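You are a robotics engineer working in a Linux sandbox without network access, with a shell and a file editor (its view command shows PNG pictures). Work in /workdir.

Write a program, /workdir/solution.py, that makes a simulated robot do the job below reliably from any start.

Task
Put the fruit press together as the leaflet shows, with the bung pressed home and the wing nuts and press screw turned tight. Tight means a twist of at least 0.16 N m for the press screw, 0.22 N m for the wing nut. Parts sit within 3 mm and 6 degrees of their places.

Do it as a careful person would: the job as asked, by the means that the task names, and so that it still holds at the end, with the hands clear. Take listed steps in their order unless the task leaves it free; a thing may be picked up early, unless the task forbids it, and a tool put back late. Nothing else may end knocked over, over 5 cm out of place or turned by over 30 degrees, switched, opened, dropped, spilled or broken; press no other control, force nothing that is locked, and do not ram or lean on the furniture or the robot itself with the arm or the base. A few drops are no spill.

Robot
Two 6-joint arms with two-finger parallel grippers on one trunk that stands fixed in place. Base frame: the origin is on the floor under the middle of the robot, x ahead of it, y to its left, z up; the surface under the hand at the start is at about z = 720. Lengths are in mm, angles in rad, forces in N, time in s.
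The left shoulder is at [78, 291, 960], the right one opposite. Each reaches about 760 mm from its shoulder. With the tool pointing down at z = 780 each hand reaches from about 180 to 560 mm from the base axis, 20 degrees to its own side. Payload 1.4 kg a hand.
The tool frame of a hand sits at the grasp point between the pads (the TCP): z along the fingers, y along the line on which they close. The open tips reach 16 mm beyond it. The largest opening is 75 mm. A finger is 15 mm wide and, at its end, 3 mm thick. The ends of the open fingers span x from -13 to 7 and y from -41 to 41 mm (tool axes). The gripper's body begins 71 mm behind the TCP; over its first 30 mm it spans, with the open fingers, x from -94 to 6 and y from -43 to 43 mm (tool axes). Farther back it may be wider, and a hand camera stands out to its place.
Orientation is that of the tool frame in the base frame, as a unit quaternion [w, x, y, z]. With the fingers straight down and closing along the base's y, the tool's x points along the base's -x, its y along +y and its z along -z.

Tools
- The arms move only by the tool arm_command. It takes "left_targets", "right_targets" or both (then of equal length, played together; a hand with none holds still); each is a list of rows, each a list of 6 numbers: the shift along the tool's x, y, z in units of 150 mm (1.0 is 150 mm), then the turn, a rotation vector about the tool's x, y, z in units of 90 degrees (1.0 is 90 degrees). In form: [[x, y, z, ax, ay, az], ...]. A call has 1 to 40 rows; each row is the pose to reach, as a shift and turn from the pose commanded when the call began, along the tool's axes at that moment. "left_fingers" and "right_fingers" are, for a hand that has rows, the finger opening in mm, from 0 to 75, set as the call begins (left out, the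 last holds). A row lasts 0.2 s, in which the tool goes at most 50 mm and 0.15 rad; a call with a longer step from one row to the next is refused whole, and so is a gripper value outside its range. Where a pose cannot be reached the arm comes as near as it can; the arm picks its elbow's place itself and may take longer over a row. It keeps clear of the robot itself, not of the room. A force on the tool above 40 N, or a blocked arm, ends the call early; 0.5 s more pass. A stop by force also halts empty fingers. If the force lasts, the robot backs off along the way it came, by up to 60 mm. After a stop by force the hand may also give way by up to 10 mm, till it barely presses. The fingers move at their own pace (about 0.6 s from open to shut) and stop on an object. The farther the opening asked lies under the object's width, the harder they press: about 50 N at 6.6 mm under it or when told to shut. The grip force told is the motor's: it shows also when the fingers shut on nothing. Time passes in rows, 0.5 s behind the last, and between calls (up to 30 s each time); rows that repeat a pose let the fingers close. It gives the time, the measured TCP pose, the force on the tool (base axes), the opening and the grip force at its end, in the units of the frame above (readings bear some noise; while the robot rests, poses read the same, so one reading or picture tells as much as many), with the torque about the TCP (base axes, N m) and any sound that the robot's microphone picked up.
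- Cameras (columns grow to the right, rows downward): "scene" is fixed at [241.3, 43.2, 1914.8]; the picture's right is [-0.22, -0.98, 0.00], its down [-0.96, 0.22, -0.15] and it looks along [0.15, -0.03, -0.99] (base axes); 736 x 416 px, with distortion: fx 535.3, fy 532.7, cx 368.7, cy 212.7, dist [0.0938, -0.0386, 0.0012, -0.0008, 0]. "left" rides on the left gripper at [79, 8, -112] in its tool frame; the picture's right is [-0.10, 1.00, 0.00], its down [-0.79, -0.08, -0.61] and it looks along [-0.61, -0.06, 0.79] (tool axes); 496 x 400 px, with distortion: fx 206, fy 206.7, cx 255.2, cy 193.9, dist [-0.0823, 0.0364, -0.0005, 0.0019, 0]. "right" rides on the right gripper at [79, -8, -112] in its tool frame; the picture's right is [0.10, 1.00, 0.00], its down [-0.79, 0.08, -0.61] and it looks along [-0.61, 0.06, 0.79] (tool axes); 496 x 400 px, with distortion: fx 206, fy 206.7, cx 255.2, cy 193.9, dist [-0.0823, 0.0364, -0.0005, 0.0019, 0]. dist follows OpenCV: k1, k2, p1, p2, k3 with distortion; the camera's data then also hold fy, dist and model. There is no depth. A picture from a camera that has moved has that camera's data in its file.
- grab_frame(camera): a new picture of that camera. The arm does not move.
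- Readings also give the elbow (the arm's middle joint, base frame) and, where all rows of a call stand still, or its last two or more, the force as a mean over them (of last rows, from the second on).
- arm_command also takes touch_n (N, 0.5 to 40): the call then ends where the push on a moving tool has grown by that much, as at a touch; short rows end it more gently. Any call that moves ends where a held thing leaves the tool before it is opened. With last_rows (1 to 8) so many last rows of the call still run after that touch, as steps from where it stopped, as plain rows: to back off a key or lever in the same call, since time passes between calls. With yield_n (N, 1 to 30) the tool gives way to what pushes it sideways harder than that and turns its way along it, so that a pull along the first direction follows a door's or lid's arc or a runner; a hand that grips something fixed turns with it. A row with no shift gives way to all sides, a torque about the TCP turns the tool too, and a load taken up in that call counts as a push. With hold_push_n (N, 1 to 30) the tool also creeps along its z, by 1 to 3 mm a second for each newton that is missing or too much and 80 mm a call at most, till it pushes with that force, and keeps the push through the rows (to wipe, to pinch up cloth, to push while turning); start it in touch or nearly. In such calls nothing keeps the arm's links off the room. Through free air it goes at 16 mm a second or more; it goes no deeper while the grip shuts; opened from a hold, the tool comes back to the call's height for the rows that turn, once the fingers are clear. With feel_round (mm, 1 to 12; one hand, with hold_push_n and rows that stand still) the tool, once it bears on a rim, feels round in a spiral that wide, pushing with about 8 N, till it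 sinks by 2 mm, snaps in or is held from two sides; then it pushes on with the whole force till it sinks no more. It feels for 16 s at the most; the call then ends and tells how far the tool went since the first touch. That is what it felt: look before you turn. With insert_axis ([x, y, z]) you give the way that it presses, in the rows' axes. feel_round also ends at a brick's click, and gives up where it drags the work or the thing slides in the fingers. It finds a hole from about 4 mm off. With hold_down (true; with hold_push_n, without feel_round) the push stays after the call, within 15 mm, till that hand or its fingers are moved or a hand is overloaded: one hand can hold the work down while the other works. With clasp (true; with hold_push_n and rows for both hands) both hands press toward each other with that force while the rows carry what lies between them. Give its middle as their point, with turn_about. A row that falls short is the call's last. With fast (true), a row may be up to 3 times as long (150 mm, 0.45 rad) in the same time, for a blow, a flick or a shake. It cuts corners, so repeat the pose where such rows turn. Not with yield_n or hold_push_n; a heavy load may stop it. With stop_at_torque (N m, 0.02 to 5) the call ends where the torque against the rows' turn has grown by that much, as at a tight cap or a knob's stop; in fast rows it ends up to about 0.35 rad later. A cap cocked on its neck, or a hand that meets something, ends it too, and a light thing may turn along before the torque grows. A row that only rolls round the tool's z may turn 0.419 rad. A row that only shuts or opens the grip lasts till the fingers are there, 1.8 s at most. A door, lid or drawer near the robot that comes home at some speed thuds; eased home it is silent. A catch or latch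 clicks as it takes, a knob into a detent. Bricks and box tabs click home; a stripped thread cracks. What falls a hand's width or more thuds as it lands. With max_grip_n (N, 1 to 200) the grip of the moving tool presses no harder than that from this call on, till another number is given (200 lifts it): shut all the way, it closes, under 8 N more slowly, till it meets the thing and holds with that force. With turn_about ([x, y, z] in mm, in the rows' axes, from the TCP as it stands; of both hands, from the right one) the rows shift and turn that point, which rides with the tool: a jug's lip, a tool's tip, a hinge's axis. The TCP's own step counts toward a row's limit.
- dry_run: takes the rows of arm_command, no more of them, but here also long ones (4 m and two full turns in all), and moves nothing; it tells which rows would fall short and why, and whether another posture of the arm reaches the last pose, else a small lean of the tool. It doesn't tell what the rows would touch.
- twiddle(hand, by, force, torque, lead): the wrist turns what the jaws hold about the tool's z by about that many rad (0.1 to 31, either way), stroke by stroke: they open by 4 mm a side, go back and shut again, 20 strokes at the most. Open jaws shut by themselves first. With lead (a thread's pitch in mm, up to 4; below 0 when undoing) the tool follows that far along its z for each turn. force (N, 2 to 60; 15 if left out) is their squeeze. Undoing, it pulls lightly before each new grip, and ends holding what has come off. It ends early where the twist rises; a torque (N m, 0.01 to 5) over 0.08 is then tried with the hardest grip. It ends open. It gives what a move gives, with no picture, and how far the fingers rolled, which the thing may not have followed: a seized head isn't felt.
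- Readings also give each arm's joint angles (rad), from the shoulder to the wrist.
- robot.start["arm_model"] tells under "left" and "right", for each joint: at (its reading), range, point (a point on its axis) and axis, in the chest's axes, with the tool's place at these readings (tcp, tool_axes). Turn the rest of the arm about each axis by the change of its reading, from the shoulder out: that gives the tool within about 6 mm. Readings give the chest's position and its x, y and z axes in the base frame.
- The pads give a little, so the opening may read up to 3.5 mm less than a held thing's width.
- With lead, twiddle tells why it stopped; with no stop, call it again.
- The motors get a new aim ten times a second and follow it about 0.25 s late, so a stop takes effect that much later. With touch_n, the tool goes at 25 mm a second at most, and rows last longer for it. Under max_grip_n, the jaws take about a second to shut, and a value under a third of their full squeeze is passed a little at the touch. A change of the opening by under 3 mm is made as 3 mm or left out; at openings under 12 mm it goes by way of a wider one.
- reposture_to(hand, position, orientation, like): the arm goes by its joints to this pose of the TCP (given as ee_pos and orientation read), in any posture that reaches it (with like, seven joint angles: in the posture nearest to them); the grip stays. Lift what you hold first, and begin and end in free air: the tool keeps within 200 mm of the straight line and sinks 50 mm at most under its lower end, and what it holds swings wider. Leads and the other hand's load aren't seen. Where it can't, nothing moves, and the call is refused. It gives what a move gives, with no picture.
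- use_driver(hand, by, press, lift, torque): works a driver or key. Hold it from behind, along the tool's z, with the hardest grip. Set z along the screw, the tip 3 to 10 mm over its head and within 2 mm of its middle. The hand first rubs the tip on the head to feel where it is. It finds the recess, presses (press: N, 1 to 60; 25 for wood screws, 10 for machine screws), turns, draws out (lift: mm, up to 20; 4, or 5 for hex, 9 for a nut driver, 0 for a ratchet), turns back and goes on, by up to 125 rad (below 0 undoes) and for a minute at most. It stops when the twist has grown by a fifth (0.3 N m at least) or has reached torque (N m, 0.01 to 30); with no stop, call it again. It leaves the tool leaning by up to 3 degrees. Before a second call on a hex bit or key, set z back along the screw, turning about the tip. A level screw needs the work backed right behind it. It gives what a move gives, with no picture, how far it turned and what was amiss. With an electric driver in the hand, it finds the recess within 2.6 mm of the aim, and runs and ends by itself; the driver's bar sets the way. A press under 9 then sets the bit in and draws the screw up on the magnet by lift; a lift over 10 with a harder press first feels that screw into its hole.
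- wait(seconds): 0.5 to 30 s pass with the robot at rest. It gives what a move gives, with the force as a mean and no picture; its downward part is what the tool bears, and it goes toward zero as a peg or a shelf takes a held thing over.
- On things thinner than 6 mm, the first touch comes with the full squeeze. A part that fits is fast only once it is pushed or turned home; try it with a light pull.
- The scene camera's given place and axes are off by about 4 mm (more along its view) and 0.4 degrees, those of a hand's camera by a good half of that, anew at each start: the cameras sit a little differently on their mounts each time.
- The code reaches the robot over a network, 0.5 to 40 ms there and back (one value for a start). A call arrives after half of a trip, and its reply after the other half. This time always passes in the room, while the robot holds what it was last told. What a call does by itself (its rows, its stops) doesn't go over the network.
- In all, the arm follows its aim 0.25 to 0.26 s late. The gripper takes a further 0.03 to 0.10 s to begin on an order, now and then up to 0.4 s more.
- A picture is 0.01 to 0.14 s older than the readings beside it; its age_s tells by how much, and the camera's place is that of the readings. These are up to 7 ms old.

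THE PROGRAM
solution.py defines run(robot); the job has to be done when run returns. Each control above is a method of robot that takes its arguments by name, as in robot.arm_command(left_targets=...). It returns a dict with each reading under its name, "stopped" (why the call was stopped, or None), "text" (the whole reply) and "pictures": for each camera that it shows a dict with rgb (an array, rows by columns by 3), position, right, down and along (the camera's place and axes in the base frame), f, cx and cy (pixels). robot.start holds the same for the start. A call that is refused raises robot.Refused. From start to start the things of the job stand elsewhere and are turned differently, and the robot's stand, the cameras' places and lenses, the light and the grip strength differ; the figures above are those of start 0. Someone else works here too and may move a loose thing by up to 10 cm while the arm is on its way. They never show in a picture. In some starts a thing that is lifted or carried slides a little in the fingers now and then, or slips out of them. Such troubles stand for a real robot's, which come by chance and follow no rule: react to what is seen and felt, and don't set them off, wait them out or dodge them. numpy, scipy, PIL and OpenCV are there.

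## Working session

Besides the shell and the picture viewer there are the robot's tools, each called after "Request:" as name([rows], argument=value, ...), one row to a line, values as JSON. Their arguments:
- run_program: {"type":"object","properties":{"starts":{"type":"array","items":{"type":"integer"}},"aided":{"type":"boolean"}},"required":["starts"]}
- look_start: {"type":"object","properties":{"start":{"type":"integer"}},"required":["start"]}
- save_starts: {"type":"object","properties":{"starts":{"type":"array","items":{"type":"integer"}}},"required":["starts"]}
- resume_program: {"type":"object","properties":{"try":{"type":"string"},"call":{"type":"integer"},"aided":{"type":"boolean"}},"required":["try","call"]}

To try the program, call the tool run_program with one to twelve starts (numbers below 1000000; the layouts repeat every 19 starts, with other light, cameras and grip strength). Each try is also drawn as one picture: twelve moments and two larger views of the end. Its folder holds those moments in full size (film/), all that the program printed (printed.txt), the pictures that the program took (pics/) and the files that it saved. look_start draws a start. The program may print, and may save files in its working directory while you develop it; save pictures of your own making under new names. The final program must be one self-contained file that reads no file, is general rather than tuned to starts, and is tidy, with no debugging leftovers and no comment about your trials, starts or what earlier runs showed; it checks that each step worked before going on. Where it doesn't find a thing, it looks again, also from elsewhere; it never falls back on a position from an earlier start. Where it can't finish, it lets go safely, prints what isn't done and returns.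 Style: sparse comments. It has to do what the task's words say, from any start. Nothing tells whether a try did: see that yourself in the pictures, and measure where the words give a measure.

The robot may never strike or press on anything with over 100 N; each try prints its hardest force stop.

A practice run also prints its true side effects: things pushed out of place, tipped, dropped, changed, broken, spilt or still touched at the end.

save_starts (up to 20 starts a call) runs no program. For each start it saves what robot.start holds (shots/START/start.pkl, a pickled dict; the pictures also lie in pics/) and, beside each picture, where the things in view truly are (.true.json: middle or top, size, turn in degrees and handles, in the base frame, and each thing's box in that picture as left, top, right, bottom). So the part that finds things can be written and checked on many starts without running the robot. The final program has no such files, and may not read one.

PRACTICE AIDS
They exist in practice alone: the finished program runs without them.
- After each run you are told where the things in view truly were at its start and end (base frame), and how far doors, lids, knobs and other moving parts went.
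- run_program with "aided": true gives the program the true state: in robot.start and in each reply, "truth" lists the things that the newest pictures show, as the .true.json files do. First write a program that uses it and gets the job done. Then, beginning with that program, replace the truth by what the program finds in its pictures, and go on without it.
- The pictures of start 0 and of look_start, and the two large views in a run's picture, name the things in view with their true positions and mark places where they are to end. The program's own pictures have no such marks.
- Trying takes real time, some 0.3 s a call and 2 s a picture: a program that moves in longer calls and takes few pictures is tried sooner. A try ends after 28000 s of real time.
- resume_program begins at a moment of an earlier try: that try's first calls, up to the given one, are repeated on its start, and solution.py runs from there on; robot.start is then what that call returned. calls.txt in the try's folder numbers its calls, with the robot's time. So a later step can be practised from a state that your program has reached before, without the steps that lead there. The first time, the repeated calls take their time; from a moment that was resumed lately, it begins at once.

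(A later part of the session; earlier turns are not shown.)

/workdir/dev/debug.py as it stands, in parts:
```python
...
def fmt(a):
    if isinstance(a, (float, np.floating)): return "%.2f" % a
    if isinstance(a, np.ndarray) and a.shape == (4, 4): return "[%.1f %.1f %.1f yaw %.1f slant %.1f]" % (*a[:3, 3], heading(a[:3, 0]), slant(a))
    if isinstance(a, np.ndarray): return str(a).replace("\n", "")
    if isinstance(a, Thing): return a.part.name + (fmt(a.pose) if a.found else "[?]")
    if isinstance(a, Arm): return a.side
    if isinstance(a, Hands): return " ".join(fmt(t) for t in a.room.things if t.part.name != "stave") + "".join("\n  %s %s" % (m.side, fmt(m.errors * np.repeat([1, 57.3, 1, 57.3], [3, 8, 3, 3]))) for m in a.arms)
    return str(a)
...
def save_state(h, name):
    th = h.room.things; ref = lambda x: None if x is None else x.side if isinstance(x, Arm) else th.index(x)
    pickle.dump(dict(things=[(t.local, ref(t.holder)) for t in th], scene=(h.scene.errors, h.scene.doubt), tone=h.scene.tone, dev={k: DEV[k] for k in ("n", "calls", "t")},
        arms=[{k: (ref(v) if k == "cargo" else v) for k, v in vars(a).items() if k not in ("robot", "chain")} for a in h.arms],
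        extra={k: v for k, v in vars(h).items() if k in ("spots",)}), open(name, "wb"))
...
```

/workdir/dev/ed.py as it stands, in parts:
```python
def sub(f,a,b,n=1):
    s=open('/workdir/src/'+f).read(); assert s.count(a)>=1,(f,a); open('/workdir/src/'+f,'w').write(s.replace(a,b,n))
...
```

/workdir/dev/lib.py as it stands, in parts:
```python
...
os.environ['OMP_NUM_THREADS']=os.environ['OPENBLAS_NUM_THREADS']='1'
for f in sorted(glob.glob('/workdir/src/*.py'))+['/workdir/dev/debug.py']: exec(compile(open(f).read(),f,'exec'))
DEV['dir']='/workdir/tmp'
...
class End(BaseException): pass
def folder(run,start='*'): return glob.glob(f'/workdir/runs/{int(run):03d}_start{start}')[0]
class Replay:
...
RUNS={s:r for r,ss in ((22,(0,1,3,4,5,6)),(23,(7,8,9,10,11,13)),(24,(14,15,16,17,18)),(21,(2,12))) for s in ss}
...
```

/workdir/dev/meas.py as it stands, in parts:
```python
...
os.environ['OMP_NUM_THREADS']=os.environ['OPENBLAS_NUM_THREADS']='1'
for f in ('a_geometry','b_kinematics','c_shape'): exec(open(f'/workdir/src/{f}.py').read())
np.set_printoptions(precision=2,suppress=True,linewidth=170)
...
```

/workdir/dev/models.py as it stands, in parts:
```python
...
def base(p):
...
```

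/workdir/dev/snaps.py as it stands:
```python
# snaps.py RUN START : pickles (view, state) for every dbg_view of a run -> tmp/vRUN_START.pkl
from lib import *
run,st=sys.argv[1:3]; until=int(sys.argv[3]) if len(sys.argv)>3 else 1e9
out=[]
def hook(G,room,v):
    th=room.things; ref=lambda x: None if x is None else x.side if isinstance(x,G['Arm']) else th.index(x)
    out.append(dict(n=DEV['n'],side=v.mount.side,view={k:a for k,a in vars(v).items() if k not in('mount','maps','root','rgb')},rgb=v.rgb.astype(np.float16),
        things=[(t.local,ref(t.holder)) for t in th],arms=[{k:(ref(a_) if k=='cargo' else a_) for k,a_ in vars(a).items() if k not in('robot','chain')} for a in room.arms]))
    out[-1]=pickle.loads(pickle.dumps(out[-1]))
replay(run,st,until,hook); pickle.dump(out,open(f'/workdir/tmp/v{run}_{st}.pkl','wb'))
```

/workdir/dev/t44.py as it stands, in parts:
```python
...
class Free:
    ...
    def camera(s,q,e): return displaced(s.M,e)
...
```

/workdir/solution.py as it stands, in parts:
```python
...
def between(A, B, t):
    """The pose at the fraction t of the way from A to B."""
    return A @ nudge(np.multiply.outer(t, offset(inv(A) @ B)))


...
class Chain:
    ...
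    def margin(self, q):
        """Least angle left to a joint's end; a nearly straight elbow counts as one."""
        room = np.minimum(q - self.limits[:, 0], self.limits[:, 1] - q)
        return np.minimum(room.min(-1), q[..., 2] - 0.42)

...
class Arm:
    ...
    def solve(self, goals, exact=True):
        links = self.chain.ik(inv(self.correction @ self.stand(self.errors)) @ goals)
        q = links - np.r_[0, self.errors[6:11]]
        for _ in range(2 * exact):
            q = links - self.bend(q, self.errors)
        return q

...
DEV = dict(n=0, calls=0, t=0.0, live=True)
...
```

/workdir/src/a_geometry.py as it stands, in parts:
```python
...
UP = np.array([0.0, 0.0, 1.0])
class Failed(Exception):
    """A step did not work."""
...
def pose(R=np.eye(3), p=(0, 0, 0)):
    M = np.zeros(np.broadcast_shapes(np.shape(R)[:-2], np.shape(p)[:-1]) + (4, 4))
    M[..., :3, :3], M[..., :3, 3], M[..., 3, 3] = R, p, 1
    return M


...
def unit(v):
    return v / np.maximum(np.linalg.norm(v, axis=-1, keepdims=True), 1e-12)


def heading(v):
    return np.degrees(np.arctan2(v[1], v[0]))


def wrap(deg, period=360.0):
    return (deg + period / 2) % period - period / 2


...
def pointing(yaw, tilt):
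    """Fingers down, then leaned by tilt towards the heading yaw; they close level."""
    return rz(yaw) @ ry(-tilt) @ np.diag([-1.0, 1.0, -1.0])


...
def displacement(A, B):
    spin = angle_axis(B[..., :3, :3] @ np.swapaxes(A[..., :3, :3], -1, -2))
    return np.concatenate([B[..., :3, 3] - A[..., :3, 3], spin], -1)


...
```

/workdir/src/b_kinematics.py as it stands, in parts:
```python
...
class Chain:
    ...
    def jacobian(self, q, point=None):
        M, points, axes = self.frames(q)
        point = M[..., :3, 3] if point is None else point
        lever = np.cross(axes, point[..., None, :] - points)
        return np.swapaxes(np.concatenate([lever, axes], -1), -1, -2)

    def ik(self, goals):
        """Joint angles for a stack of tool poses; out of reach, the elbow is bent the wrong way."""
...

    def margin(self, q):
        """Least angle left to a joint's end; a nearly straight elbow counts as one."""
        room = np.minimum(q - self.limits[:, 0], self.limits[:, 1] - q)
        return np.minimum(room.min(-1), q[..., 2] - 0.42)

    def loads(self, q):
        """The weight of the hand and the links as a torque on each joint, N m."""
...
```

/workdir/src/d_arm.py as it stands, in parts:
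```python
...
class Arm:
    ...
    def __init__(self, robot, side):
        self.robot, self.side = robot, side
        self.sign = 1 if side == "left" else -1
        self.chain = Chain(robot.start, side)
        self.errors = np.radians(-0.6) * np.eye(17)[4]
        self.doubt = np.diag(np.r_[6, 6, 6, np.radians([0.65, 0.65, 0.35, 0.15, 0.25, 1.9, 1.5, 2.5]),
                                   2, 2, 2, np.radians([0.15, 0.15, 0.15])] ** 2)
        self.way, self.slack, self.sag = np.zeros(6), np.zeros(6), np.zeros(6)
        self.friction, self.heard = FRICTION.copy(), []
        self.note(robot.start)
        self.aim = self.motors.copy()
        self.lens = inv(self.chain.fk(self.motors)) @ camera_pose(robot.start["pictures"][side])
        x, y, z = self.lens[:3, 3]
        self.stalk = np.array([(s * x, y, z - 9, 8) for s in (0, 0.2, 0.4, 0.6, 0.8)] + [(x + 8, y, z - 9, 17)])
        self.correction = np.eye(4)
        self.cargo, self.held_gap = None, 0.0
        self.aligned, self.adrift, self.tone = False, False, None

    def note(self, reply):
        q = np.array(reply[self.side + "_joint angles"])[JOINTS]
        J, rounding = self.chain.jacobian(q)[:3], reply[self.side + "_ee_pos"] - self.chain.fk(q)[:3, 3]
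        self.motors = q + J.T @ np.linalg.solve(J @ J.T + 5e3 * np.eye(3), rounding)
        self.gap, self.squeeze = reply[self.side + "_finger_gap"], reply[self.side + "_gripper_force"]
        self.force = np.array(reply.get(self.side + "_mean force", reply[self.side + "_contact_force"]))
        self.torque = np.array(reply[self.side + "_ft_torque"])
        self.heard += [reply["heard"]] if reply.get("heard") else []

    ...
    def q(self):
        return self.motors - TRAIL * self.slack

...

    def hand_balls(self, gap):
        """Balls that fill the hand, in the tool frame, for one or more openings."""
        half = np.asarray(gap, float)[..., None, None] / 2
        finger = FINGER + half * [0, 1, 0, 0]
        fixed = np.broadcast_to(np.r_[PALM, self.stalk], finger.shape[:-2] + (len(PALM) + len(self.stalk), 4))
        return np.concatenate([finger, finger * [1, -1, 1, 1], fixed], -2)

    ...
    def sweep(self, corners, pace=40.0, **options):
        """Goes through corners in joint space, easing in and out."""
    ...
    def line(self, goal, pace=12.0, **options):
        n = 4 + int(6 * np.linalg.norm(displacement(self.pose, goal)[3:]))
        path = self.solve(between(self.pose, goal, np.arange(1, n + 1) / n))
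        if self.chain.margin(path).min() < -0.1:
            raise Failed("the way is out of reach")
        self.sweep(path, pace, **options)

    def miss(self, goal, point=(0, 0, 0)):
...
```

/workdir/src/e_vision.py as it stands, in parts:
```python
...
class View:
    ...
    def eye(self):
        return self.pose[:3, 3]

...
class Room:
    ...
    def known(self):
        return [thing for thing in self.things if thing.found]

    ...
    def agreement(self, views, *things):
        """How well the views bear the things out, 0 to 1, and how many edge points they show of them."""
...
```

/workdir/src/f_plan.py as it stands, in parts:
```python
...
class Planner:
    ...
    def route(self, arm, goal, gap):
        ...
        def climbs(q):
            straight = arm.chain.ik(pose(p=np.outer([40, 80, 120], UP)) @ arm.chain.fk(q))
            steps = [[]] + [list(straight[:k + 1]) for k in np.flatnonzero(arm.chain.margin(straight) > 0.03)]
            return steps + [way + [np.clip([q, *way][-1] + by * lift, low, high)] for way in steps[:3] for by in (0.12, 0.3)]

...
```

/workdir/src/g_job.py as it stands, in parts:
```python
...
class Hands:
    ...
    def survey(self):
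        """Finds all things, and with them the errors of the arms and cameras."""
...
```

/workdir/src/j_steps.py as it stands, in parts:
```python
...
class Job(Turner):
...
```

```bash
cd /workdir/dev; cat > t49.py <<'E'
from lib import *
G={}; exec(compile(open(folder(46,13)+'/solution.py').read(),'sol','exec'),G)
R=Replay(46,13); G['DEV']=DEV; DEV['log']=io.StringIO(); G['Tap']=lambda r:r; G['save_state']=lambda h,*a:None; G['dbg_view']=lambda *a:None
line=G['Arm'].line
def spy(self,goal,*a,**k):
    try: return line(self,goal,*a,**k)
    except G['Failed']:
        print(self.pose,goal); p=self.solve(between(self.pose,goal,np.arange(0,6)/5)); print(p,self.chain.margin(p),self.q,self.correction); raise End()
G['Arm'].line=spy
try: G['run'](R)
except End: pass
E
python3 t49.py
```

```text
[[  -0.82   -0.42    0.4   664.38]
 [  -0.18    0.84    0.5  -178.44]
 [  -0.55    0.34   -0.77  744.75]
 [   0.      0.      0.      1.  ]] [[  -0.82   -0.42    0.4   664.38]
 [  -0.18    0.84    0.5  -178.44]
 [  -0.55    0.34   -0.77  870.56]
 [   0.      0.      0.      1.  ]]
[[ 0.09  1.33  0.72  0.49  1.08 -0.07]
 [ 0.09  1.29  0.7   0.55  1.08 -0.07]
 [ 0.09  1.26  0.67  0.62  1.08 -0.07]
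 [ 0.09  1.24  0.6   0.7   1.08 -0.07]
 [ 0.09  1.25  0.48  0.81  1.08 -0.07]
 [ 0.09  1.32  0.22  1.    1.08 -0.07]] [ 0.3   0.28  0.25  0.18  0.06 -0.2 ] [ 0.09  1.33  0.72  0.49  1.08 -0.07] [[ 1.   -0.   -0.   -2.51]
 [ 0.    1.    0.   -4.06]
 [ 0.   -0.    1.   -1.14]
 [ 0.    0.    0.    1.  ]]
```

```bash
cd /workdir; cat dev/ed.py; cp -r src tmp/src_046; PYTHONPATH=dev python3 - <<'E'
from ed import *
import re,glob
sub('b_kinematics','''    def margin(self, q):
        """Least angle left to a joint's end; a nearly straight elbow counts as one."""
        room = np.minimum(q - self.limits[:, 0], self.limits[:, 1] - q)
        return np.minimum(room.min(-1), q[..., 2] - 0.42)

''','')
sub('d_arm','''        self.errors = np.radians(-0.6) * np.eye(17)[4]
        self.doubt = np.diag(np.r_[6, 6, 6, np.radians([0.65, 0.65, 0.35, 0.15, 0.25, 1.9, 1.5, 2.5]),
                                   2, 2, 2, np.radians([0.15, 0.15, 0.15])] ** 2)
''','''        self.errors, self.doubt = np.radians(-0.75) * np.eye(17)[4], self.first_doubt()
''')
sub('d_arm','''    def note(self, reply):''','''    def first_doubt(self):
        """Shift and turn of the stand, joints, and camera. The shift makes up for the turns straight ahead."""
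        ahead = np.array([430, 0, -110.0])
        levers = self.chain.jacobian(self.chain.ik(pose(pointing(0, 0), self.chain.shoulder + ahead)))[:3]
        sizes = np.r_[2, 2, 2.5, np.radians([0.35, 0.35, 0.35, 0.15, 0.25, 2.4, 1.6, 2.6]), 2, 2, 2, np.radians([0.15] * 3)]
        errors = np.diag(sizes)
        errors[:3, [5, 8, 9, 10]] = -np.c_[np.cross(UP, ahead), levers[:, 3:]] * sizes[[5, 8, 9, 10]]
        return errors @ errors.T

    def note(self, reply):''')
sub('d_arm','''    def hand_balls(self, gap):''','''    def elbow_room(self, q):
        """Angle left till the elbow is nearly straight. With the stand shifted, it is straighter than it reads."""
        swing, bend = self.chain.hand * q[..., 0], q[..., 2] + self.chain.crook
        farther = (self.errors[0] * np.cos(swing) + self.errors[1] * np.sin(swing)) * (1 / self.chain.links).sum()
        return np.minimum(bend, np.arccos(np.clip(np.cos(bend) + farther, -1, 1))) - 0.18

    def margin(self, q):
        """Least angle left to a joint's end."""
        low, high = self.chain.limits.T
        return np.minimum(np.minimum(q - low, high - q).min(-1), self.elbow_room(q))

    def hand_balls(self, gap):''')
sub('d_arm','''        n = 4 + int(6 * np.linalg.norm(displacement(self.pose, goal)[3:]))
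        path = self.solve(between(self.pose, goal, np.arange(1, n + 1) / n))
        if self.chain.margin(path).min() < -0.1:
            raise Failed("the way is out of reach")
        self.sweep(path, pace, **options)
''','''        """Goes straight to the goal, as far as the reach allows."""
        n = 4 + int(6 * np.linalg.norm(displacement(self.pose, goal)[3:]))
        poses = between(self.pose, goal, np.arange(1, n + 1) / n)
        inwards = unit((self.chain.shoulder - goal[:3, 3]) * [1, 1, 0])
        for _ in range(80):
            path = self.solve(poses)
            stretched = self.elbow_room(path) < 0.03
            if not stretched.any():
                break
            poses[stretched, :3, 3] += inwards
        self.sweep(np.clip(path, *self.chain.limits.T), pace, **options)
''')
for f in glob.glob('src/*.py')+glob.glob('dev/t*.py'):
    s=open(f).read(); t=s.replace('arm.chain.margin(','arm.margin(')
    if t!=s: open(f,'w').write(t)
sub('g_job','usable = arm.margin(stack) > 0.15','usable = arm.margin(stack) > 0.22')
E
grep -n 'chain.margin' src/*.py; cd dev; cat > t50.py <<'E'
from lib import *
import io
Hands.find=lambda *a:None
for st in map(int,sys.argv[1:]):
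    run=RUNS[st]; t0=time.time()
    h=Job(Replay(run,st)); DEV['log']=io.StringIO()
    views=[]; orig=h.view
    h.view=lambda p,arm=None:(views.append(orig(p,arm)),views[-1])[1]
    try: h.survey()
    except (End,Exception) as e: print(st,'end',repr(e)); continue
    b=h.base.pose; ty=min((110,60,10,-40),key=lambda y:abs(y-b[1,3])); off=np.array([495-b[0,3],ty-b[1,3],720-b[2,3]])
    fits=np.array([h.room.agreement([v],*h.room.known())[0] for v in views[2:]])
    tries=[l.split('try ')[1] for l in DEV['log'].getvalue().split('\n') if 'try bung' in l or 'try wing' in l]
    print(st,'off',off.round(1),'yaw %.1f'%wrap(heading(b[:3,0]),180),'fit min %.2f mean %.2f'%(fits.min(),fits.mean()),'x,J4',[(round(a.errors[0],1),round(a.errors[8]*57.3,1)) for a in h.arms].__str__().replace('np.float64',''),[t.part.name for t in h.room.things if not t.found],'%.0fs'%(time.time()-t0),flush=True)
    save_state(h,'/workdir/tmp/survey%d.pkl'%st)
E
(python3 t50.py 0 1 2 3 4 5 6 7 8 9 > ../tmp/o1.txt &  python3 t50.py 10 11 12 13 14 15 16 17 18 > ../tmp/o2.txt; wait); cat ../tmp/o1.txt ../tmp/o2.txt
```

```text
def sub(f,a,b,n=1):
    s=open('/workdir/src/'+f).read(); assert s.count(a)>=1,(f,a); open('/workdir/src/'+f,'w').write(s.replace(a,b,n))
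def swap(f,start,end,new):
    s=open('/workdir/src/'+f).read(); a=s.index(start); b=s.index(end,a+1) if end else len(s); open('/workdir/src/'+f,'w').write(s[:a]+new+s[b:])
src/d_arm.py:224:        if self.chain.margin(path).min() < -0.1:
src/f_plan.py:115:            steps = [[]] + [list(straight[:k + 1]) for k in np.flatnonzero(arm.chain.margin(straight) > 0.03)]
src/f_plan.py:178:            margin = arm.chain.margin(arm.solve(shift(z=height) @ tools, exact=False))
src/g_job.py:170:            usable = arm.chain.margin(stack) > 0.15
src/i_turn.py:80:        free = arm.chain.margin(arm.solve(np.array([paths, shift(z=15) @ paths]), exact=False)).min(0) > 0.1
src/i_turn.py:130:            if np.linalg.norm(arm.miss(above)) < 40 and arm.chain.margin(path).min() > 0.04 and np.abs(path[0] - arm.q).max() < 0.8:
src/i_turn.py:159:            margin = arm.chain.margin(stack).min(1)
0 off [2.9 6.  0.3] yaw -0.1 fit min 0.52 mean 0.62 x,J4 [((5.0), (2.2)), ((-5.8), (-0.8))] [] 19s
1 off [-2.6 -0.1 -0.3] yaw 0.0 fit min 0.54 mean 0.65 x,J4 [((-6.3), (-2.2)), ((-1.6), (-1.0))] [] 19s
2 off [ 7.8  0.8 -0.1] yaw 0.0 fit min 0.31 mean 0.64 x,J4 [((2.0), (2.5)), ((5.5), (2.7))] [] 21s
3 off [-0.3 -2.6 -0.5] yaw 0.1 fit min 0.67 mean 0.71 x,J4 [((1.4), (0.3)), ((8.2), (1.7))] [] 16s
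4 off [-2.3 -4.6 -0.3] yaw 0.3 fit min 0.59 mean 0.67 x,J4 [((8.6), (1.6)), ((-5.9), (-2.3))] [] 16s
5 off [ 2.5 -0.2 -0.4] yaw 0.1 fit min 0.56 mean 0.59 x,J4 [((-7.5), (-1.1)), ((8.6), (2.3))] [] 17s
6 off [ 2.  -0.8 -0.5] yaw 0.1 fit min 0.66 mean 0.72 x,J4 [((11.0), (3.4)), ((-3.1), (-0.7))] [] 17s
7 off [ 3.8 -3.4 -0.1] yaw 0.1 fit min 0.64 mean 0.69 x,J4 [((-7.8), (-1.4)), ((12.2), (3.5))] [] 23s
8 off [ 7.2  0.4 -0.3] yaw 0.0 fit min 0.65 mean 0.69 x,J4 [((-3.3), (0.6)), ((-17.7), (-2.4))] [] 13s
9 off [ 1.1 -3.9 -0.3] yaw 0.3 fit min 0.55 mean 0.67 x,J4 [((4.5), (1.5)), ((6.2), (1.4))] [] 19s
10 off [1.7 1.  0.3] yaw -2.0 fit min 0.33 mean 0.57 x,J4 [((-10.9), (-3.0)), ((2.3), (-0.1))] [] 16s
11 off [-5.2  3.5 -0.2] yaw -0.2 fit min 0.67 mean 0.71 x,J4 [((0.9), (-1.4)), ((-2.7), (-1.7))] [] 14s
12 off [ 2.3 -6.3 -0.3] yaw 0.1 fit min 0.56 mean 0.64 x,J4 [((0.9), (0.4)), ((-5.5), (-0.8))] [] 20s
13 off [-5.   2.1 -0. ] yaw -0.3 fit min 0.62 mean 0.68 x,J4 [((5.6), (-0.5)), ((19.9), (4.0))] [] 20s
14 off [ 5.3 -3.4 -0.2] yaw 0.3 fit min 0.62 mean 0.68 x,J4 [((-12.4), (-1.6)), ((-15.1), (-3.0))] [] 13s
15 off [-0.6  8.7  0.2] yaw -0.2 fit min 0.55 mean 0.64 x,J4 [((-0.9), (-0.7)), ((-3.3), (-0.4))] [] 19s
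16 off [ 2.7 -1.4  0.1] yaw -0.1 fit min 0.63 mean 0.70 x,J4 [((2.6), (0.6)), ((-0.1), (0.5))] [] 15s
17 off [-1.4 -6.4 -0.1] yaw 0.2 fit min 0.63 mean 0.68 x,J4 [((6.2), (1.4)), ((13.1), (2.4))] [] 16s
18 off [6.  0.4 0.6] yaw -0.3 fit min 0.38 mean 0.63 x,J4 [((0.6), (1.1)), ((18.1), (6.4))] ['bung'] 17sTraceback (most recent call last):
  File "<stdin>", line 3, in <module>
  File "/workdir/dev/ed.py", line 2, in sub
    s=open('/workdir/src/'+f).read(); assert s.count(a)>=1,(f,a); open('/workdir/src/'+f,'w').write(s.replace(a,b,n))
      ~~~~^^^^^^^^^^^^^^^^^^^
FileNotFoundError: [Errno 2] No such file or directory: '/workdir/src/b_kinematics'
```

```bash
cd /workdir && wc -l src/*.py && cat src/a_geometry.py src/b_kinematics.py
```

```text
   145 src/a_geometry.py
    87 src/b_kinematics.py
   332 src/c_shape.py
   257 src/d_arm.py
   436 src/e_vision.py
   271 src/f_plan.py
   272 src/g_job.py
   298 src/h_carry.py
   205 src/i_turn.py
   184 src/j_steps.py
  2487 total
"""Assembles the fruit press: bung, strainer, cage, staves, ram, beam, wing nuts, press screw."""
import contextlib
import itertools

import cv2
import numpy as np
from scipy.spatial import ConvexHull
from scipy.spatial.transform import Rotation

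TABLE = 720.0
UP = np.array([0.0, 0.0, 1.0])


class Failed(Exception):
    """A step did not work."""


# ---------------------------------------------------------------- geometry

def turn(w):
    return Rotation.from_rotvec(w).as_matrix()


def angle_axis(R):
    return Rotation.from_matrix(R).as_rotvec()


def rx(deg):
    return turn(np.multiply.outer(np.radians(deg), [1, 0, 0]))


def ry(deg):
    return turn(np.multiply.outer(np.radians(deg), [0, 1, 0]))


def rz(deg):
    return turn(np.multiply.outer(np.radians(deg), [0, 0, 1]))


def pose(R=np.eye(3), p=(0, 0, 0)):
    M = np.zeros(np.broadcast_shapes(np.shape(R)[:-2], np.shape(p)[:-1]) + (4, 4))
    M[..., :3, :3], M[..., :3, 3], M[..., 3, 3] = R, p, 1
    return M


def shift(x=0.0, y=0.0, z=0.0):
    return pose(p=(x, y, z))


def on_table(x, y, yaw=0.0, z=0.0):
    return pose(rz(yaw), (x, y, TABLE + z))


def inv(M):
    return np.linalg.inv(M)


def carry(M, points):
    moved = np.asarray(points, float) @ np.swapaxes(M[..., :3, :3], -1, -2)
    return moved + (M[:3, 3] if M.ndim == 2 else M[..., None, :3, 3])


def nudge(d):
    return pose(turn(d[..., 3:]), d[..., :3])


def offset(M):
    return np.concatenate([M[..., :3, 3], angle_axis(M[..., :3, :3])], -1)


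def between(A, B, t):
    """The pose at the fraction t of the way from A to B."""
    return A @ nudge(np.multiply.outer(t, offset(inv(A) @ B)))


def unit(v):
    return v / np.maximum(np.linalg.norm(v, axis=-1, keepdims=True), 1e-12)


def heading(v):
    return np.degrees(np.arctan2(v[1], v[0]))


def wrap(deg, period=360.0):
    return (deg + period / 2) % period - period / 2


def slant(M):
    return np.degrees(np.arccos(np.clip(M[2, 2], -1, 1)))


def pointing(yaw, tilt):
    """Fingers down, then leaned by tilt towards the heading yaw; they close level."""
    return rz(yaw) @ ry(-tilt) @ np.diag([-1.0, 1.0, -1.0])


def ngon(r, n, start=0.0):
    a = start + np.arange(n) * 2 * np.pi / n
    return r * np.c_[np.cos(a), np.sin(a)]


def rect(w, h, x=0.0, y=0.0):
    return np.array([[-w, -h], [w, -h], [w, h], [-w, h]]) / 2 + [x, y]


def at_height(xy, z):
    return np.c_[xy, np.full(len(xy), float(z))]


def skew(v):
    return np.cross(np.eye(3), np.asarray(v)[..., None, :])


def spaced(n):
    return (np.arange(n) + 0.5) / max(n, 1) * 0.8 + 0.1


def grid(*axes):
    return np.stack(np.meshgrid(*axes, indexing="ij"), -1).reshape(-1, len(axes))


def span(half, step):
    return np.linspace(-half, half, 2 * int(np.ceil(half / step)) + 1)


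def displaced(M, d):
    """M shifted by d[:3] and turned about its origin by d[3:], in base axes."""
    return pose(turn(d[..., 3:]) @ M[:3, :3], M[:3, 3] + d[..., :3])


def displacement(A, B):
    spin = angle_axis(B[..., :3, :3] @ np.swapaxes(A[..., :3, :3], -1, -2))
    return np.concatenate([B[..., :3, 3] - A[..., :3, 3], spin], -1)


def spread(x=0.0, y=0.0, z=0.0, ax=0.0, ay=0.0, az=0.0):
    """How far a pose may be off, in mm and degrees, as the columns of a matrix."""
    sizes = np.r_[x, y, z, np.radians([ax, ay, az])]
    return np.diag(sizes)[:, sizes > 0]


def spread_about(frame, M, **sizes):
    """The spread of the pose M, given along and about the axes of another frame."""
    R, lever = frame[:3, :3], skew(M[:3, 3] - frame[:3, 3])
    return np.block([[R, -lever @ R], [0 * R, R]]) @ spread(**sizes)


# ---------------------------------------------------------------- kinematics

JOINTS = [0, 1, 3, 4, 5, 6]
SWING_ACROSS = 1.22
UPRIGHT = np.array([0, 0, 0, 0, np.pi / 2, 0])


class Chain:
    """The arm's joints as the controller knows them."""

    def __init__(self, start, side):
        model = start["arm_model"][side]
        chest = np.round(start["chest position"], -1)
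        self.zero = np.array(model["at"])[JOINTS]
        self.limits = np.array(model["range"])[JOINTS]
        self.limits[0, 1] = min(self.limits[0, 1], SWING_ACROSS)
        self.points = np.array(model["point"])[JOINTS] + chest
        self.axes = unit(np.array(model["axis"])[JOINTS])
        R = Rotation.from_matrix(np.array(model["tool_axes"]).T).as_matrix()
        self.tool = pose(R, np.array(model["tcp"]) + chest)
        self.cross = skew(self.axes)
        self.cross2 = self.cross @ self.cross
        tool, points, axes = self.frames(UPRIGHT)
        self.shoulder = np.r_[points[0, :2], points[1, 2]]
        self.hand = np.sign(axes[0, 2])
        self.lead = points[1, 0] - points[0, 0]
        self.links = np.linalg.norm(np.diff(points[1:4], axis=0), axis=1)
        self.crook = np.arctan2(*(points[3] - points[2])[::2])
        self.neck = points[4, 2] - points[3, 2]
        self.wrist = np.array([points[3, 0] - tool[0, 3], 0, points[4, 2] - tool[2, 3], 1])

    def frames(self, q):
        """Tool pose, joint points and joint axes, for any stack of joint readings."""
        d = (np.asarray(q) - self.zero)[..., None, None]
        steps = np.eye(3) + np.sin(d) * self.cross + (1 - np.cos(d)) * self.cross2
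        R, p = np.broadcast_to(np.eye(3), steps.shape[:-3] + (3, 3)), 0.0
        points, axes = [], []
        for j in range(6):
            points.append(R @ self.points[j] + p)
            axes.append(R @ self.axes[j])
            R = R @ steps[..., j, :, :]
            p = points[-1] - R @ self.points[j]
        return pose(R, p) @ self.tool, np.stack(points, -2), np.stack(axes, -2)

    def fk(self, q):
        return self.frames(q)[0]

    def jacobian(self, q, point=None):
        M, points, axes = self.frames(q)
        point = M[..., :3, 3] if point is None else point
        lever = np.cross(axes, point[..., None, :] - points)
        return np.swapaxes(np.concatenate([lever, axes], -1), -1, -2)

    def ik(self, goals):
        """Joint angles for a stack of tool poses; out of reach, the elbow is bent the wrong way."""
        wx, wy, wz = np.moveaxis((goals @ self.wrist)[..., :3] - self.shoulder, -1, 0)
        swing = np.arctan2(wy, wx)
        c, s = np.cos(swing)[..., None], np.sin(swing)[..., None]
        out = c * goals[..., 0, :3] + s * goals[..., 1, :3]
        side = c * goals[..., 1, :3] - s * goals[..., 0, :3]
        pitch = np.arctan2(-out[..., 2], -goals[..., 2, 2]) + np.pi
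        r = np.hypot(wx, wy) - self.lead - self.neck * np.sin(pitch)
        h = wz - self.neck * np.cos(pitch)
        a, b = self.links
        fold = (r * r + h * h - a * a - b * b) / (2 * a * b)
        bend = np.arccos(np.clip(fold, -1, 1))
        lift = np.arctan2(r, h) - np.arctan2(b * np.sin(bend), a + b * np.cos(bend))
        elbow = bend - self.crook - np.maximum(fold - 1, 0)
        yaw = np.pi / 2 - self.hand * np.arcsin(np.clip(side[..., 2], -1, 1))
        roll = self.hand * np.arctan2(side[..., 0], side[..., 1])
        return np.stack([self.hand * swing, lift, elbow, pitch - lift - elbow, yaw, roll], -1)

    def margin(self, q):
        """Least angle left to a joint's end; a nearly straight elbow counts as one."""
        room = np.minimum(q - self.limits[:, 0], self.limits[:, 1] - q)
        return np.minimum(room.min(-1), q[..., 2] - 0.42)

    def loads(self, q):
        """The weight of the hand and the links as a torque on each joint, N m."""
        M, points, axes = self.frames(q)
        shoulder, elbow, wrist = (points[..., j, :] for j in (1, 2, 3))
        masses = ((0.35, (M @ (-44, 0, -165, 1))[..., :3], 6), (0.6, (M @ (-40, 0, -95, 1))[..., :3], 6),
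                  (0.4, wrist, 3), (0.9, (elbow + wrist) / 2, 3), (1.3, (shoulder + elbow) / 2, 2))
        return sum(-9.81e-3 * kg * np.cross(axes, centre[..., None, :] - points)[..., 2] * (np.arange(6) < joints)
                   for kg, centre, joints in masses)
```

```bash
cd /workdir && cat src/d_arm.py
```

```text
# ---------------------------------------------------------------- the arms

STIFFNESS = np.array([80.0, 80.0, 80.0, 9.5, 9.5, 9.5])
FRICTION = np.radians([0.38, 0.42, 0.42, 0.61, 0.68, 0.65])
# Angles for each N m of load: the friction that it adds, and by how much the motors overbear it.
RUB = np.radians([0.107, 0.107, 0.107, 0.55, 0.8, 0.7])
YIELD = np.radians([0, 0.018, 0.035, 0.05, 0.64, 0])
TRAIL = np.radians([0.2, 0.07, 0.03, 0.04, 0.1, 0.06])
PLAY = np.radians([0, 0, 0, 0.13, 0.12, 0.2])
FLEX = np.radians([0, 0, 0, 0.42, 0, 0])
DROOP = np.radians([0, 0.3, 0.1, 0, 0, 0])


def finger_balls():
    """x, y, z and radius, with y from the pad."""
    balls = []
    for z in (14.5, 11, 7, 3, -2, -8, -15, -24, -35, -47):
        r = np.interp(-z, [-16, 0, 20, 40, 55], [2.6, 5, 12, 20, 26]) / 2
        far = np.interp(-z, [-16, 0, 18, 35, 48], [-5, -15, -35, -60, -94])
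        n = min(int((8 - far) / (2 * r)) + 1, 5)
        balls += [(x, r, z, r) for x in np.linspace(far + r, 8 - r, n)]
    return np.array(balls)


FINGER = np.r_[finger_balls(), [(x, 17, -68, 15) for x in (-80, -55, -30, -5)]]
PALM = np.array([(x, y, -74, 15) for x in (-80, -55, -30, -5) for y in (-32, -11, 11, 32)]
                + [(-44, 0, z, 33) for z in (-105, -130, -155)])


def camera_pose(picture):
    axes = np.array([picture["right"], picture["down"], picture["along"]]).T
    return pose(Rotation.from_matrix(axes).as_matrix(), picture["position"])


class Mount:
    """The fixed camera's error of place, learnt from what it sees."""

    jitter = spread(0.05, 0.05, 0.05, 0.003, 0.003, 0.003)
    correction = np.eye(4)

    def __init__(self, picture):
        self.side = "scene"
        self.given = camera_pose(picture)
        self.errors, self.tone = np.zeros(6), None
        self.doubt = np.diag(np.r_[4, 4, 6, np.radians([0.3] * 3)] ** 2)

    def camera(self, q, errors):
        return displaced(self.given, errors)


class Arm:
    """An arm with soft joints. Its errors of stand, joints and camera are learnt from its pictures."""

    jitter = spread(0.8, 0.8, 0.8, 0.12, 0.12, 0.12)

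    def __init__(self, robot, side):
        self.robot, self.side = robot, side
        self.sign = 1 if side == "left" else -1
        self.chain = Chain(robot.start, side)
        self.errors = np.radians(-0.6) * np.eye(17)[4]
        self.doubt = np.diag(np.r_[6, 6, 6, np.radians([0.65, 0.65, 0.35, 0.15, 0.25, 1.9, 1.5, 2.5]),
                                   2, 2, 2, np.radians([0.15, 0.15, 0.15])] ** 2)
        self.way, self.slack, self.sag = np.zeros(6), np.zeros(6), np.zeros(6)
        self.friction, self.heard = FRICTION.copy(), []
        self.note(robot.start)
        self.aim = self.motors.copy()
        self.lens = inv(self.chain.fk(self.motors)) @ camera_pose(robot.start["pictures"][side])
        x, y, z = self.lens[:3, 3]
        self.stalk = np.array([(s * x, y, z - 9, 8) for s in (0, 0.2, 0.4, 0.6, 0.8)] + [(x + 8, y, z - 9, 17)])
        self.correction = np.eye(4)
        self.cargo, self.held_gap = None, 0.0
        self.aligned, self.adrift, self.tone = False, False, None

    def note(self, reply):
        q = np.array(reply[self.side + "_joint angles"])[JOINTS]
        J, rounding = self.chain.jacobian(q)[:3], reply[self.side + "_ee_pos"] - self.chain.fk(q)[:3, 3]
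        self.motors = q + J.T @ np.linalg.solve(J @ J.T + 5e3 * np.eye(3), rounding)
        self.gap, self.squeeze = reply[self.side + "_finger_gap"], reply[self.side + "_gripper_force"]
        self.force = np.array(reply.get(self.side + "_mean force", reply[self.side + "_contact_force"]))
        self.torque = np.array(reply[self.side + "_ft_torque"])
        self.heard += [reply["heard"]] if reply.get("heard") else []

    @property
    def q(self):
        return self.motors - TRAIL * self.slack

    @property
    def pose(self):
        return self.tool(self.q)

    @property
    def foot(self):
        """The middle of the underside of the held thing, in the tool frame."""
        return self.cargo.local[:3, 3]

    def stand(self, errors):
        centre = pose(p=self.chain.shoulder)
        return centre @ nudge(errors[:6]) @ inv(centre)

    def bend(self, q, errors):
        load = self.chain.loads(q)
        return np.r_[0, errors[6:11]] + DROOP + FLEX * load + PLAY * np.tanh(load / 0.05)

    def camera(self, q, errors):
        return self.stand(errors) @ self.chain.fk(q + self.bend(q, errors)) @ self.lens @ nudge(errors[11:])

    def tool(self, q):
        return self.correction @ self.stand(self.errors) @ self.chain.fk(q + self.bend(q, self.errors))

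    def solve(self, goals, exact=True):
        links = self.chain.ik(inv(self.correction @ self.stand(self.errors)) @ goals)
        q = links - np.r_[0, self.errors[6:11]]
        for _ in range(2 * exact):
            q = links - self.bend(q, self.errors)
        return q

    def hand_balls(self, gap):
        """Balls that fill the hand, in the tool frame, for one or more openings."""
        half = np.asarray(gap, float)[..., None, None] / 2
        finger = FINGER + half * [0, 1, 0, 0]
        fixed = np.broadcast_to(np.r_[PALM, self.stalk], finger.shape[:-2] + (len(PALM) + len(self.stalk), 4))
        return np.concatenate([finger, finger * [1, -1, 1, 1], fixed], -2)

    def link_balls(self, q):
        points = carry(self.stand(self.errors), self.chain.frames(q)[1])
        shoulder, elbow, wrist, yaw, roll = (points[..., j, :] for j in range(1, 6))
        centres = [a + t * (b - a) for a, b in ((shoulder, elbow), (elbow, wrist)) for t in (0.2, 0.4, 0.6, 0.8, 1)]
        centres = np.stack(centres + [(wrist + yaw) / 2, yaw, roll], -2)
        return np.concatenate([centres, np.full(centres.shape[:-1] + (1,), 42.0)], -1)

    def balls(self, q, gap, tools=None):
        hand = self.hand_balls(gap)
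        centres = carry(self.tool(q) if tools is None else tools, hand[..., :3])
        radii = np.broadcast_to(hand[..., 3:], centres.shape[:-1] + (1,))
        return np.concatenate([np.concatenate([centres, radii], -1), self.link_balls(q)], -2)

    def send(self, aims, fingers=None, **options):
        """Plays joint aims as rows."""
        poses = [self.chain.fk(self.aim)]
        for goal in self.chain.fk(np.array(aims)):
            step = offset(inv(poses[-1]) @ goal)
            n = int(max(np.linalg.norm(step[:3]) / 48, np.linalg.norm(step[3:]) / 0.145)) + 1
            poses += list(between(poses[-1], goal, np.arange(1, n + 1) / n))
        if fingers is not None:
            options[self.side + "_fingers"] = float(np.clip(fingers, 0, 75))
        for i in range(0, len(poses) - 1, 40):
            rows = offset(inv(poses[i]) @ np.array(poses[i + 1:i + 41])) / np.repeat([150, np.pi / 2], 3)
            try:
                reply = self.robot.arm_command(**{self.side + "_targets": rows.tolist()}, **options)
            except self.robot.Refused:
                reply = {"stopped": True}
            if reply["stopped"] or any("reach" in key for key in reply):
                self.reset()
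                raise Failed("the arm was stopped")
            self.note(reply)
        self.aim = np.array(aims[-1])

    def reset(self):
        """After a stop, tells the arm to stay where it is. Its aim is then known roughly."""
        self.note(self.robot.wait(seconds=0.5))
        self.aim, self.way, self.adrift = self.motors.copy(), np.zeros(6), True
        here = self.chain.fk(self.aim)
        with contextlib.suppress(self.robot.Refused):
            self.note(self.robot.reposture_to(
                hand=self.side, position=here[:3, 3].tolist(), like=np.insert(self.aim, 2, 0).tolist(),
                orientation=np.roll(Rotation.from_matrix(here[:3, :3]).as_quat(), 1).tolist()))

    def resync(self):
        """Goes to and fro in free air, and takes the mean of what it falls short for the error of its aim."""
        middle, shorts = self.q, []
        for way in (1, -1, 1, -1):
            goal = middle + way * 0.05 * np.array([1, -1, 1, 1, 1, 1])
            self.sweep([goal], rest=2)
            shorts.append(goal - self.q)
        dbg("  resync", self, np.degrees(shorts))
        self.aim, self.adrift = self.aim - np.mean(shorts, 0), False

    def strain(self, path, point, force):
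        """By how much the joints' aims must lead for a point of the tool to bear on something."""
        levers = self.chain.jacobian(path, carry(self.chain.fk(path), [point])[:, 0])
        return (1e-3 * np.asarray(force)[..., None] * levers[:, :3]).sum(1) / STIFFNESS

    def follow(self, path, push=None, free=True, rest=1, **options):
        """Goes through joint poses, one a row, leading the joints by their friction, the load and the push."""
        path = np.array(path)
        strain = self.strain(path, *push) if push else np.zeros_like(path)
        if self.cargo:
            strain += self.strain(path, carry(self.cargo.local, self.cargo.part.middle), self.cargo.part.weight * UP)
        path, strain = (np.r_[rows, [rows[-1]] * rest] for rows in (path, strain))
        before, loads = self.motors, self.chain.loads(path)
        aims = path + self.sag + strain - YIELD * loads
        leads = self.friction + TRAIL + RUB * np.abs(strain * STIFFNESS - loads)
        for aim, lead, step in zip(aims, leads, np.diff(path, axis=0, prepend=[self.q])):
            self.way = np.clip(self.way + step / 0.001, -1, 1)
            aim += self.way * lead
        recent = np.r_[[self.q], path][-rest - 6:]
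        travelled = np.abs(recent[-1] - recent[0]) > 0.015
        self.send(aims, **options)
        self.slack = np.where(travelled, self.way, np.clip(self.slack + (self.motors - before) / TRAIL, -1, 1))
        dbg_weigh(self, path, travelled, free)
        if free and not self.adrift:
            short = np.clip(path[-1] - self.q, -0.015, 0.015) * (np.abs(self.way) > 0.99)
            self.sag = np.clip(0.9 * self.sag + 0.3 * short, -0.012, 0.012)
            self.friction += 0.06 * travelled * self.way * short

    def sweep(self, corners, pace=40.0, **options):
        """Goes through corners in joint space, easing in and out."""
        corners = np.array([self.q, *corners])
        fine = np.vstack([np.linspace(a, b, 12, endpoint=False) for a, b in zip(corners, corners[1:])] + [corners[-1:]])
        poses = self.chain.fk(fine)
        steps = offset(inv(poses[:-1]) @ poses[1:])
        rows = np.maximum(np.linalg.norm(steps[:, :3], axis=1), 300 * np.linalg.norm(steps[:, 3:], axis=1)) / pace
        length = np.r_[0, np.cumsum(rows + 1e-9)]
        n = int(length[-1] + 2.5)
        speed = np.minimum(1, np.minimum((np.arange(n) + 1) / 2, (n - np.arange(n)) / 3.5))
        marks = np.cumsum(speed) / speed.sum() * length[-1]
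        self.follow(np.transpose([np.interp(marks, length, joint) for joint in fine.T]), **options)

    def line(self, goal, pace=12.0, **options):
        n = 4 + int(6 * np.linalg.norm(displacement(self.pose, goal)[3:]))
        path = self.solve(between(self.pose, goal, np.arange(1, n + 1) / n))
        if self.chain.margin(path).min() < -0.1:
            raise Failed("the way is out of reach")
        self.sweep(path, pace, **options)

    def miss(self, goal, point=(0, 0, 0)):
        return carry(goal, point) - carry(self.pose, point)

    def settle(self, goal, within=0.8, point=(0, 0, 0), tries=4, free=True):
        """Creeps on till the point of the tool is where the goal has it."""
        for _ in range(tries):
            error = np.r_[self.miss(goal, point), displacement(self.pose, goal)[3:]] * np.repeat([1, 80], 3)
            if np.linalg.norm(error[:2]) < within and np.abs(error[2:]).max() < 2 * within:
                return
            J = self.chain.jacobian(self.q, carry(self.pose, point)) * np.repeat([1, 80], 3)[:, None]
            options = []
            for used in itertools.product((False, True), repeat=6):
                step = np.zeros(6)
                step[list(used)] = np.linalg.lstsq(J[:, list(used)], error, rcond=None)[0]
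                left = ((error - J @ step) ** 2 @ [1, 1, 0.25, 1, 1, 1]
                        + (0.002 * J[:, list(used)]).T ** 2 @ [1, 1, 0.25, 1, 1, 1] @ np.ones(sum(used)))
                options.append((left, step))
            step = min(options, key=lambda option: option[0])[1]
            if not step.any():
                return
            self.way[step == 0] *= 0.5
            self.follow([self.q + step], free=free, rest=2)

    def relax(self, fingers=None, **options):
        """Takes the spring out of the joints."""
        self.way = np.zeros(6)
        self.send([self.motors + self.sag - YIELD * self.chain.loads(self.q)] * 2, fingers, **options)

    def fingers(self, opening, **options):
        self.send([self.aim], opening, **options)
```

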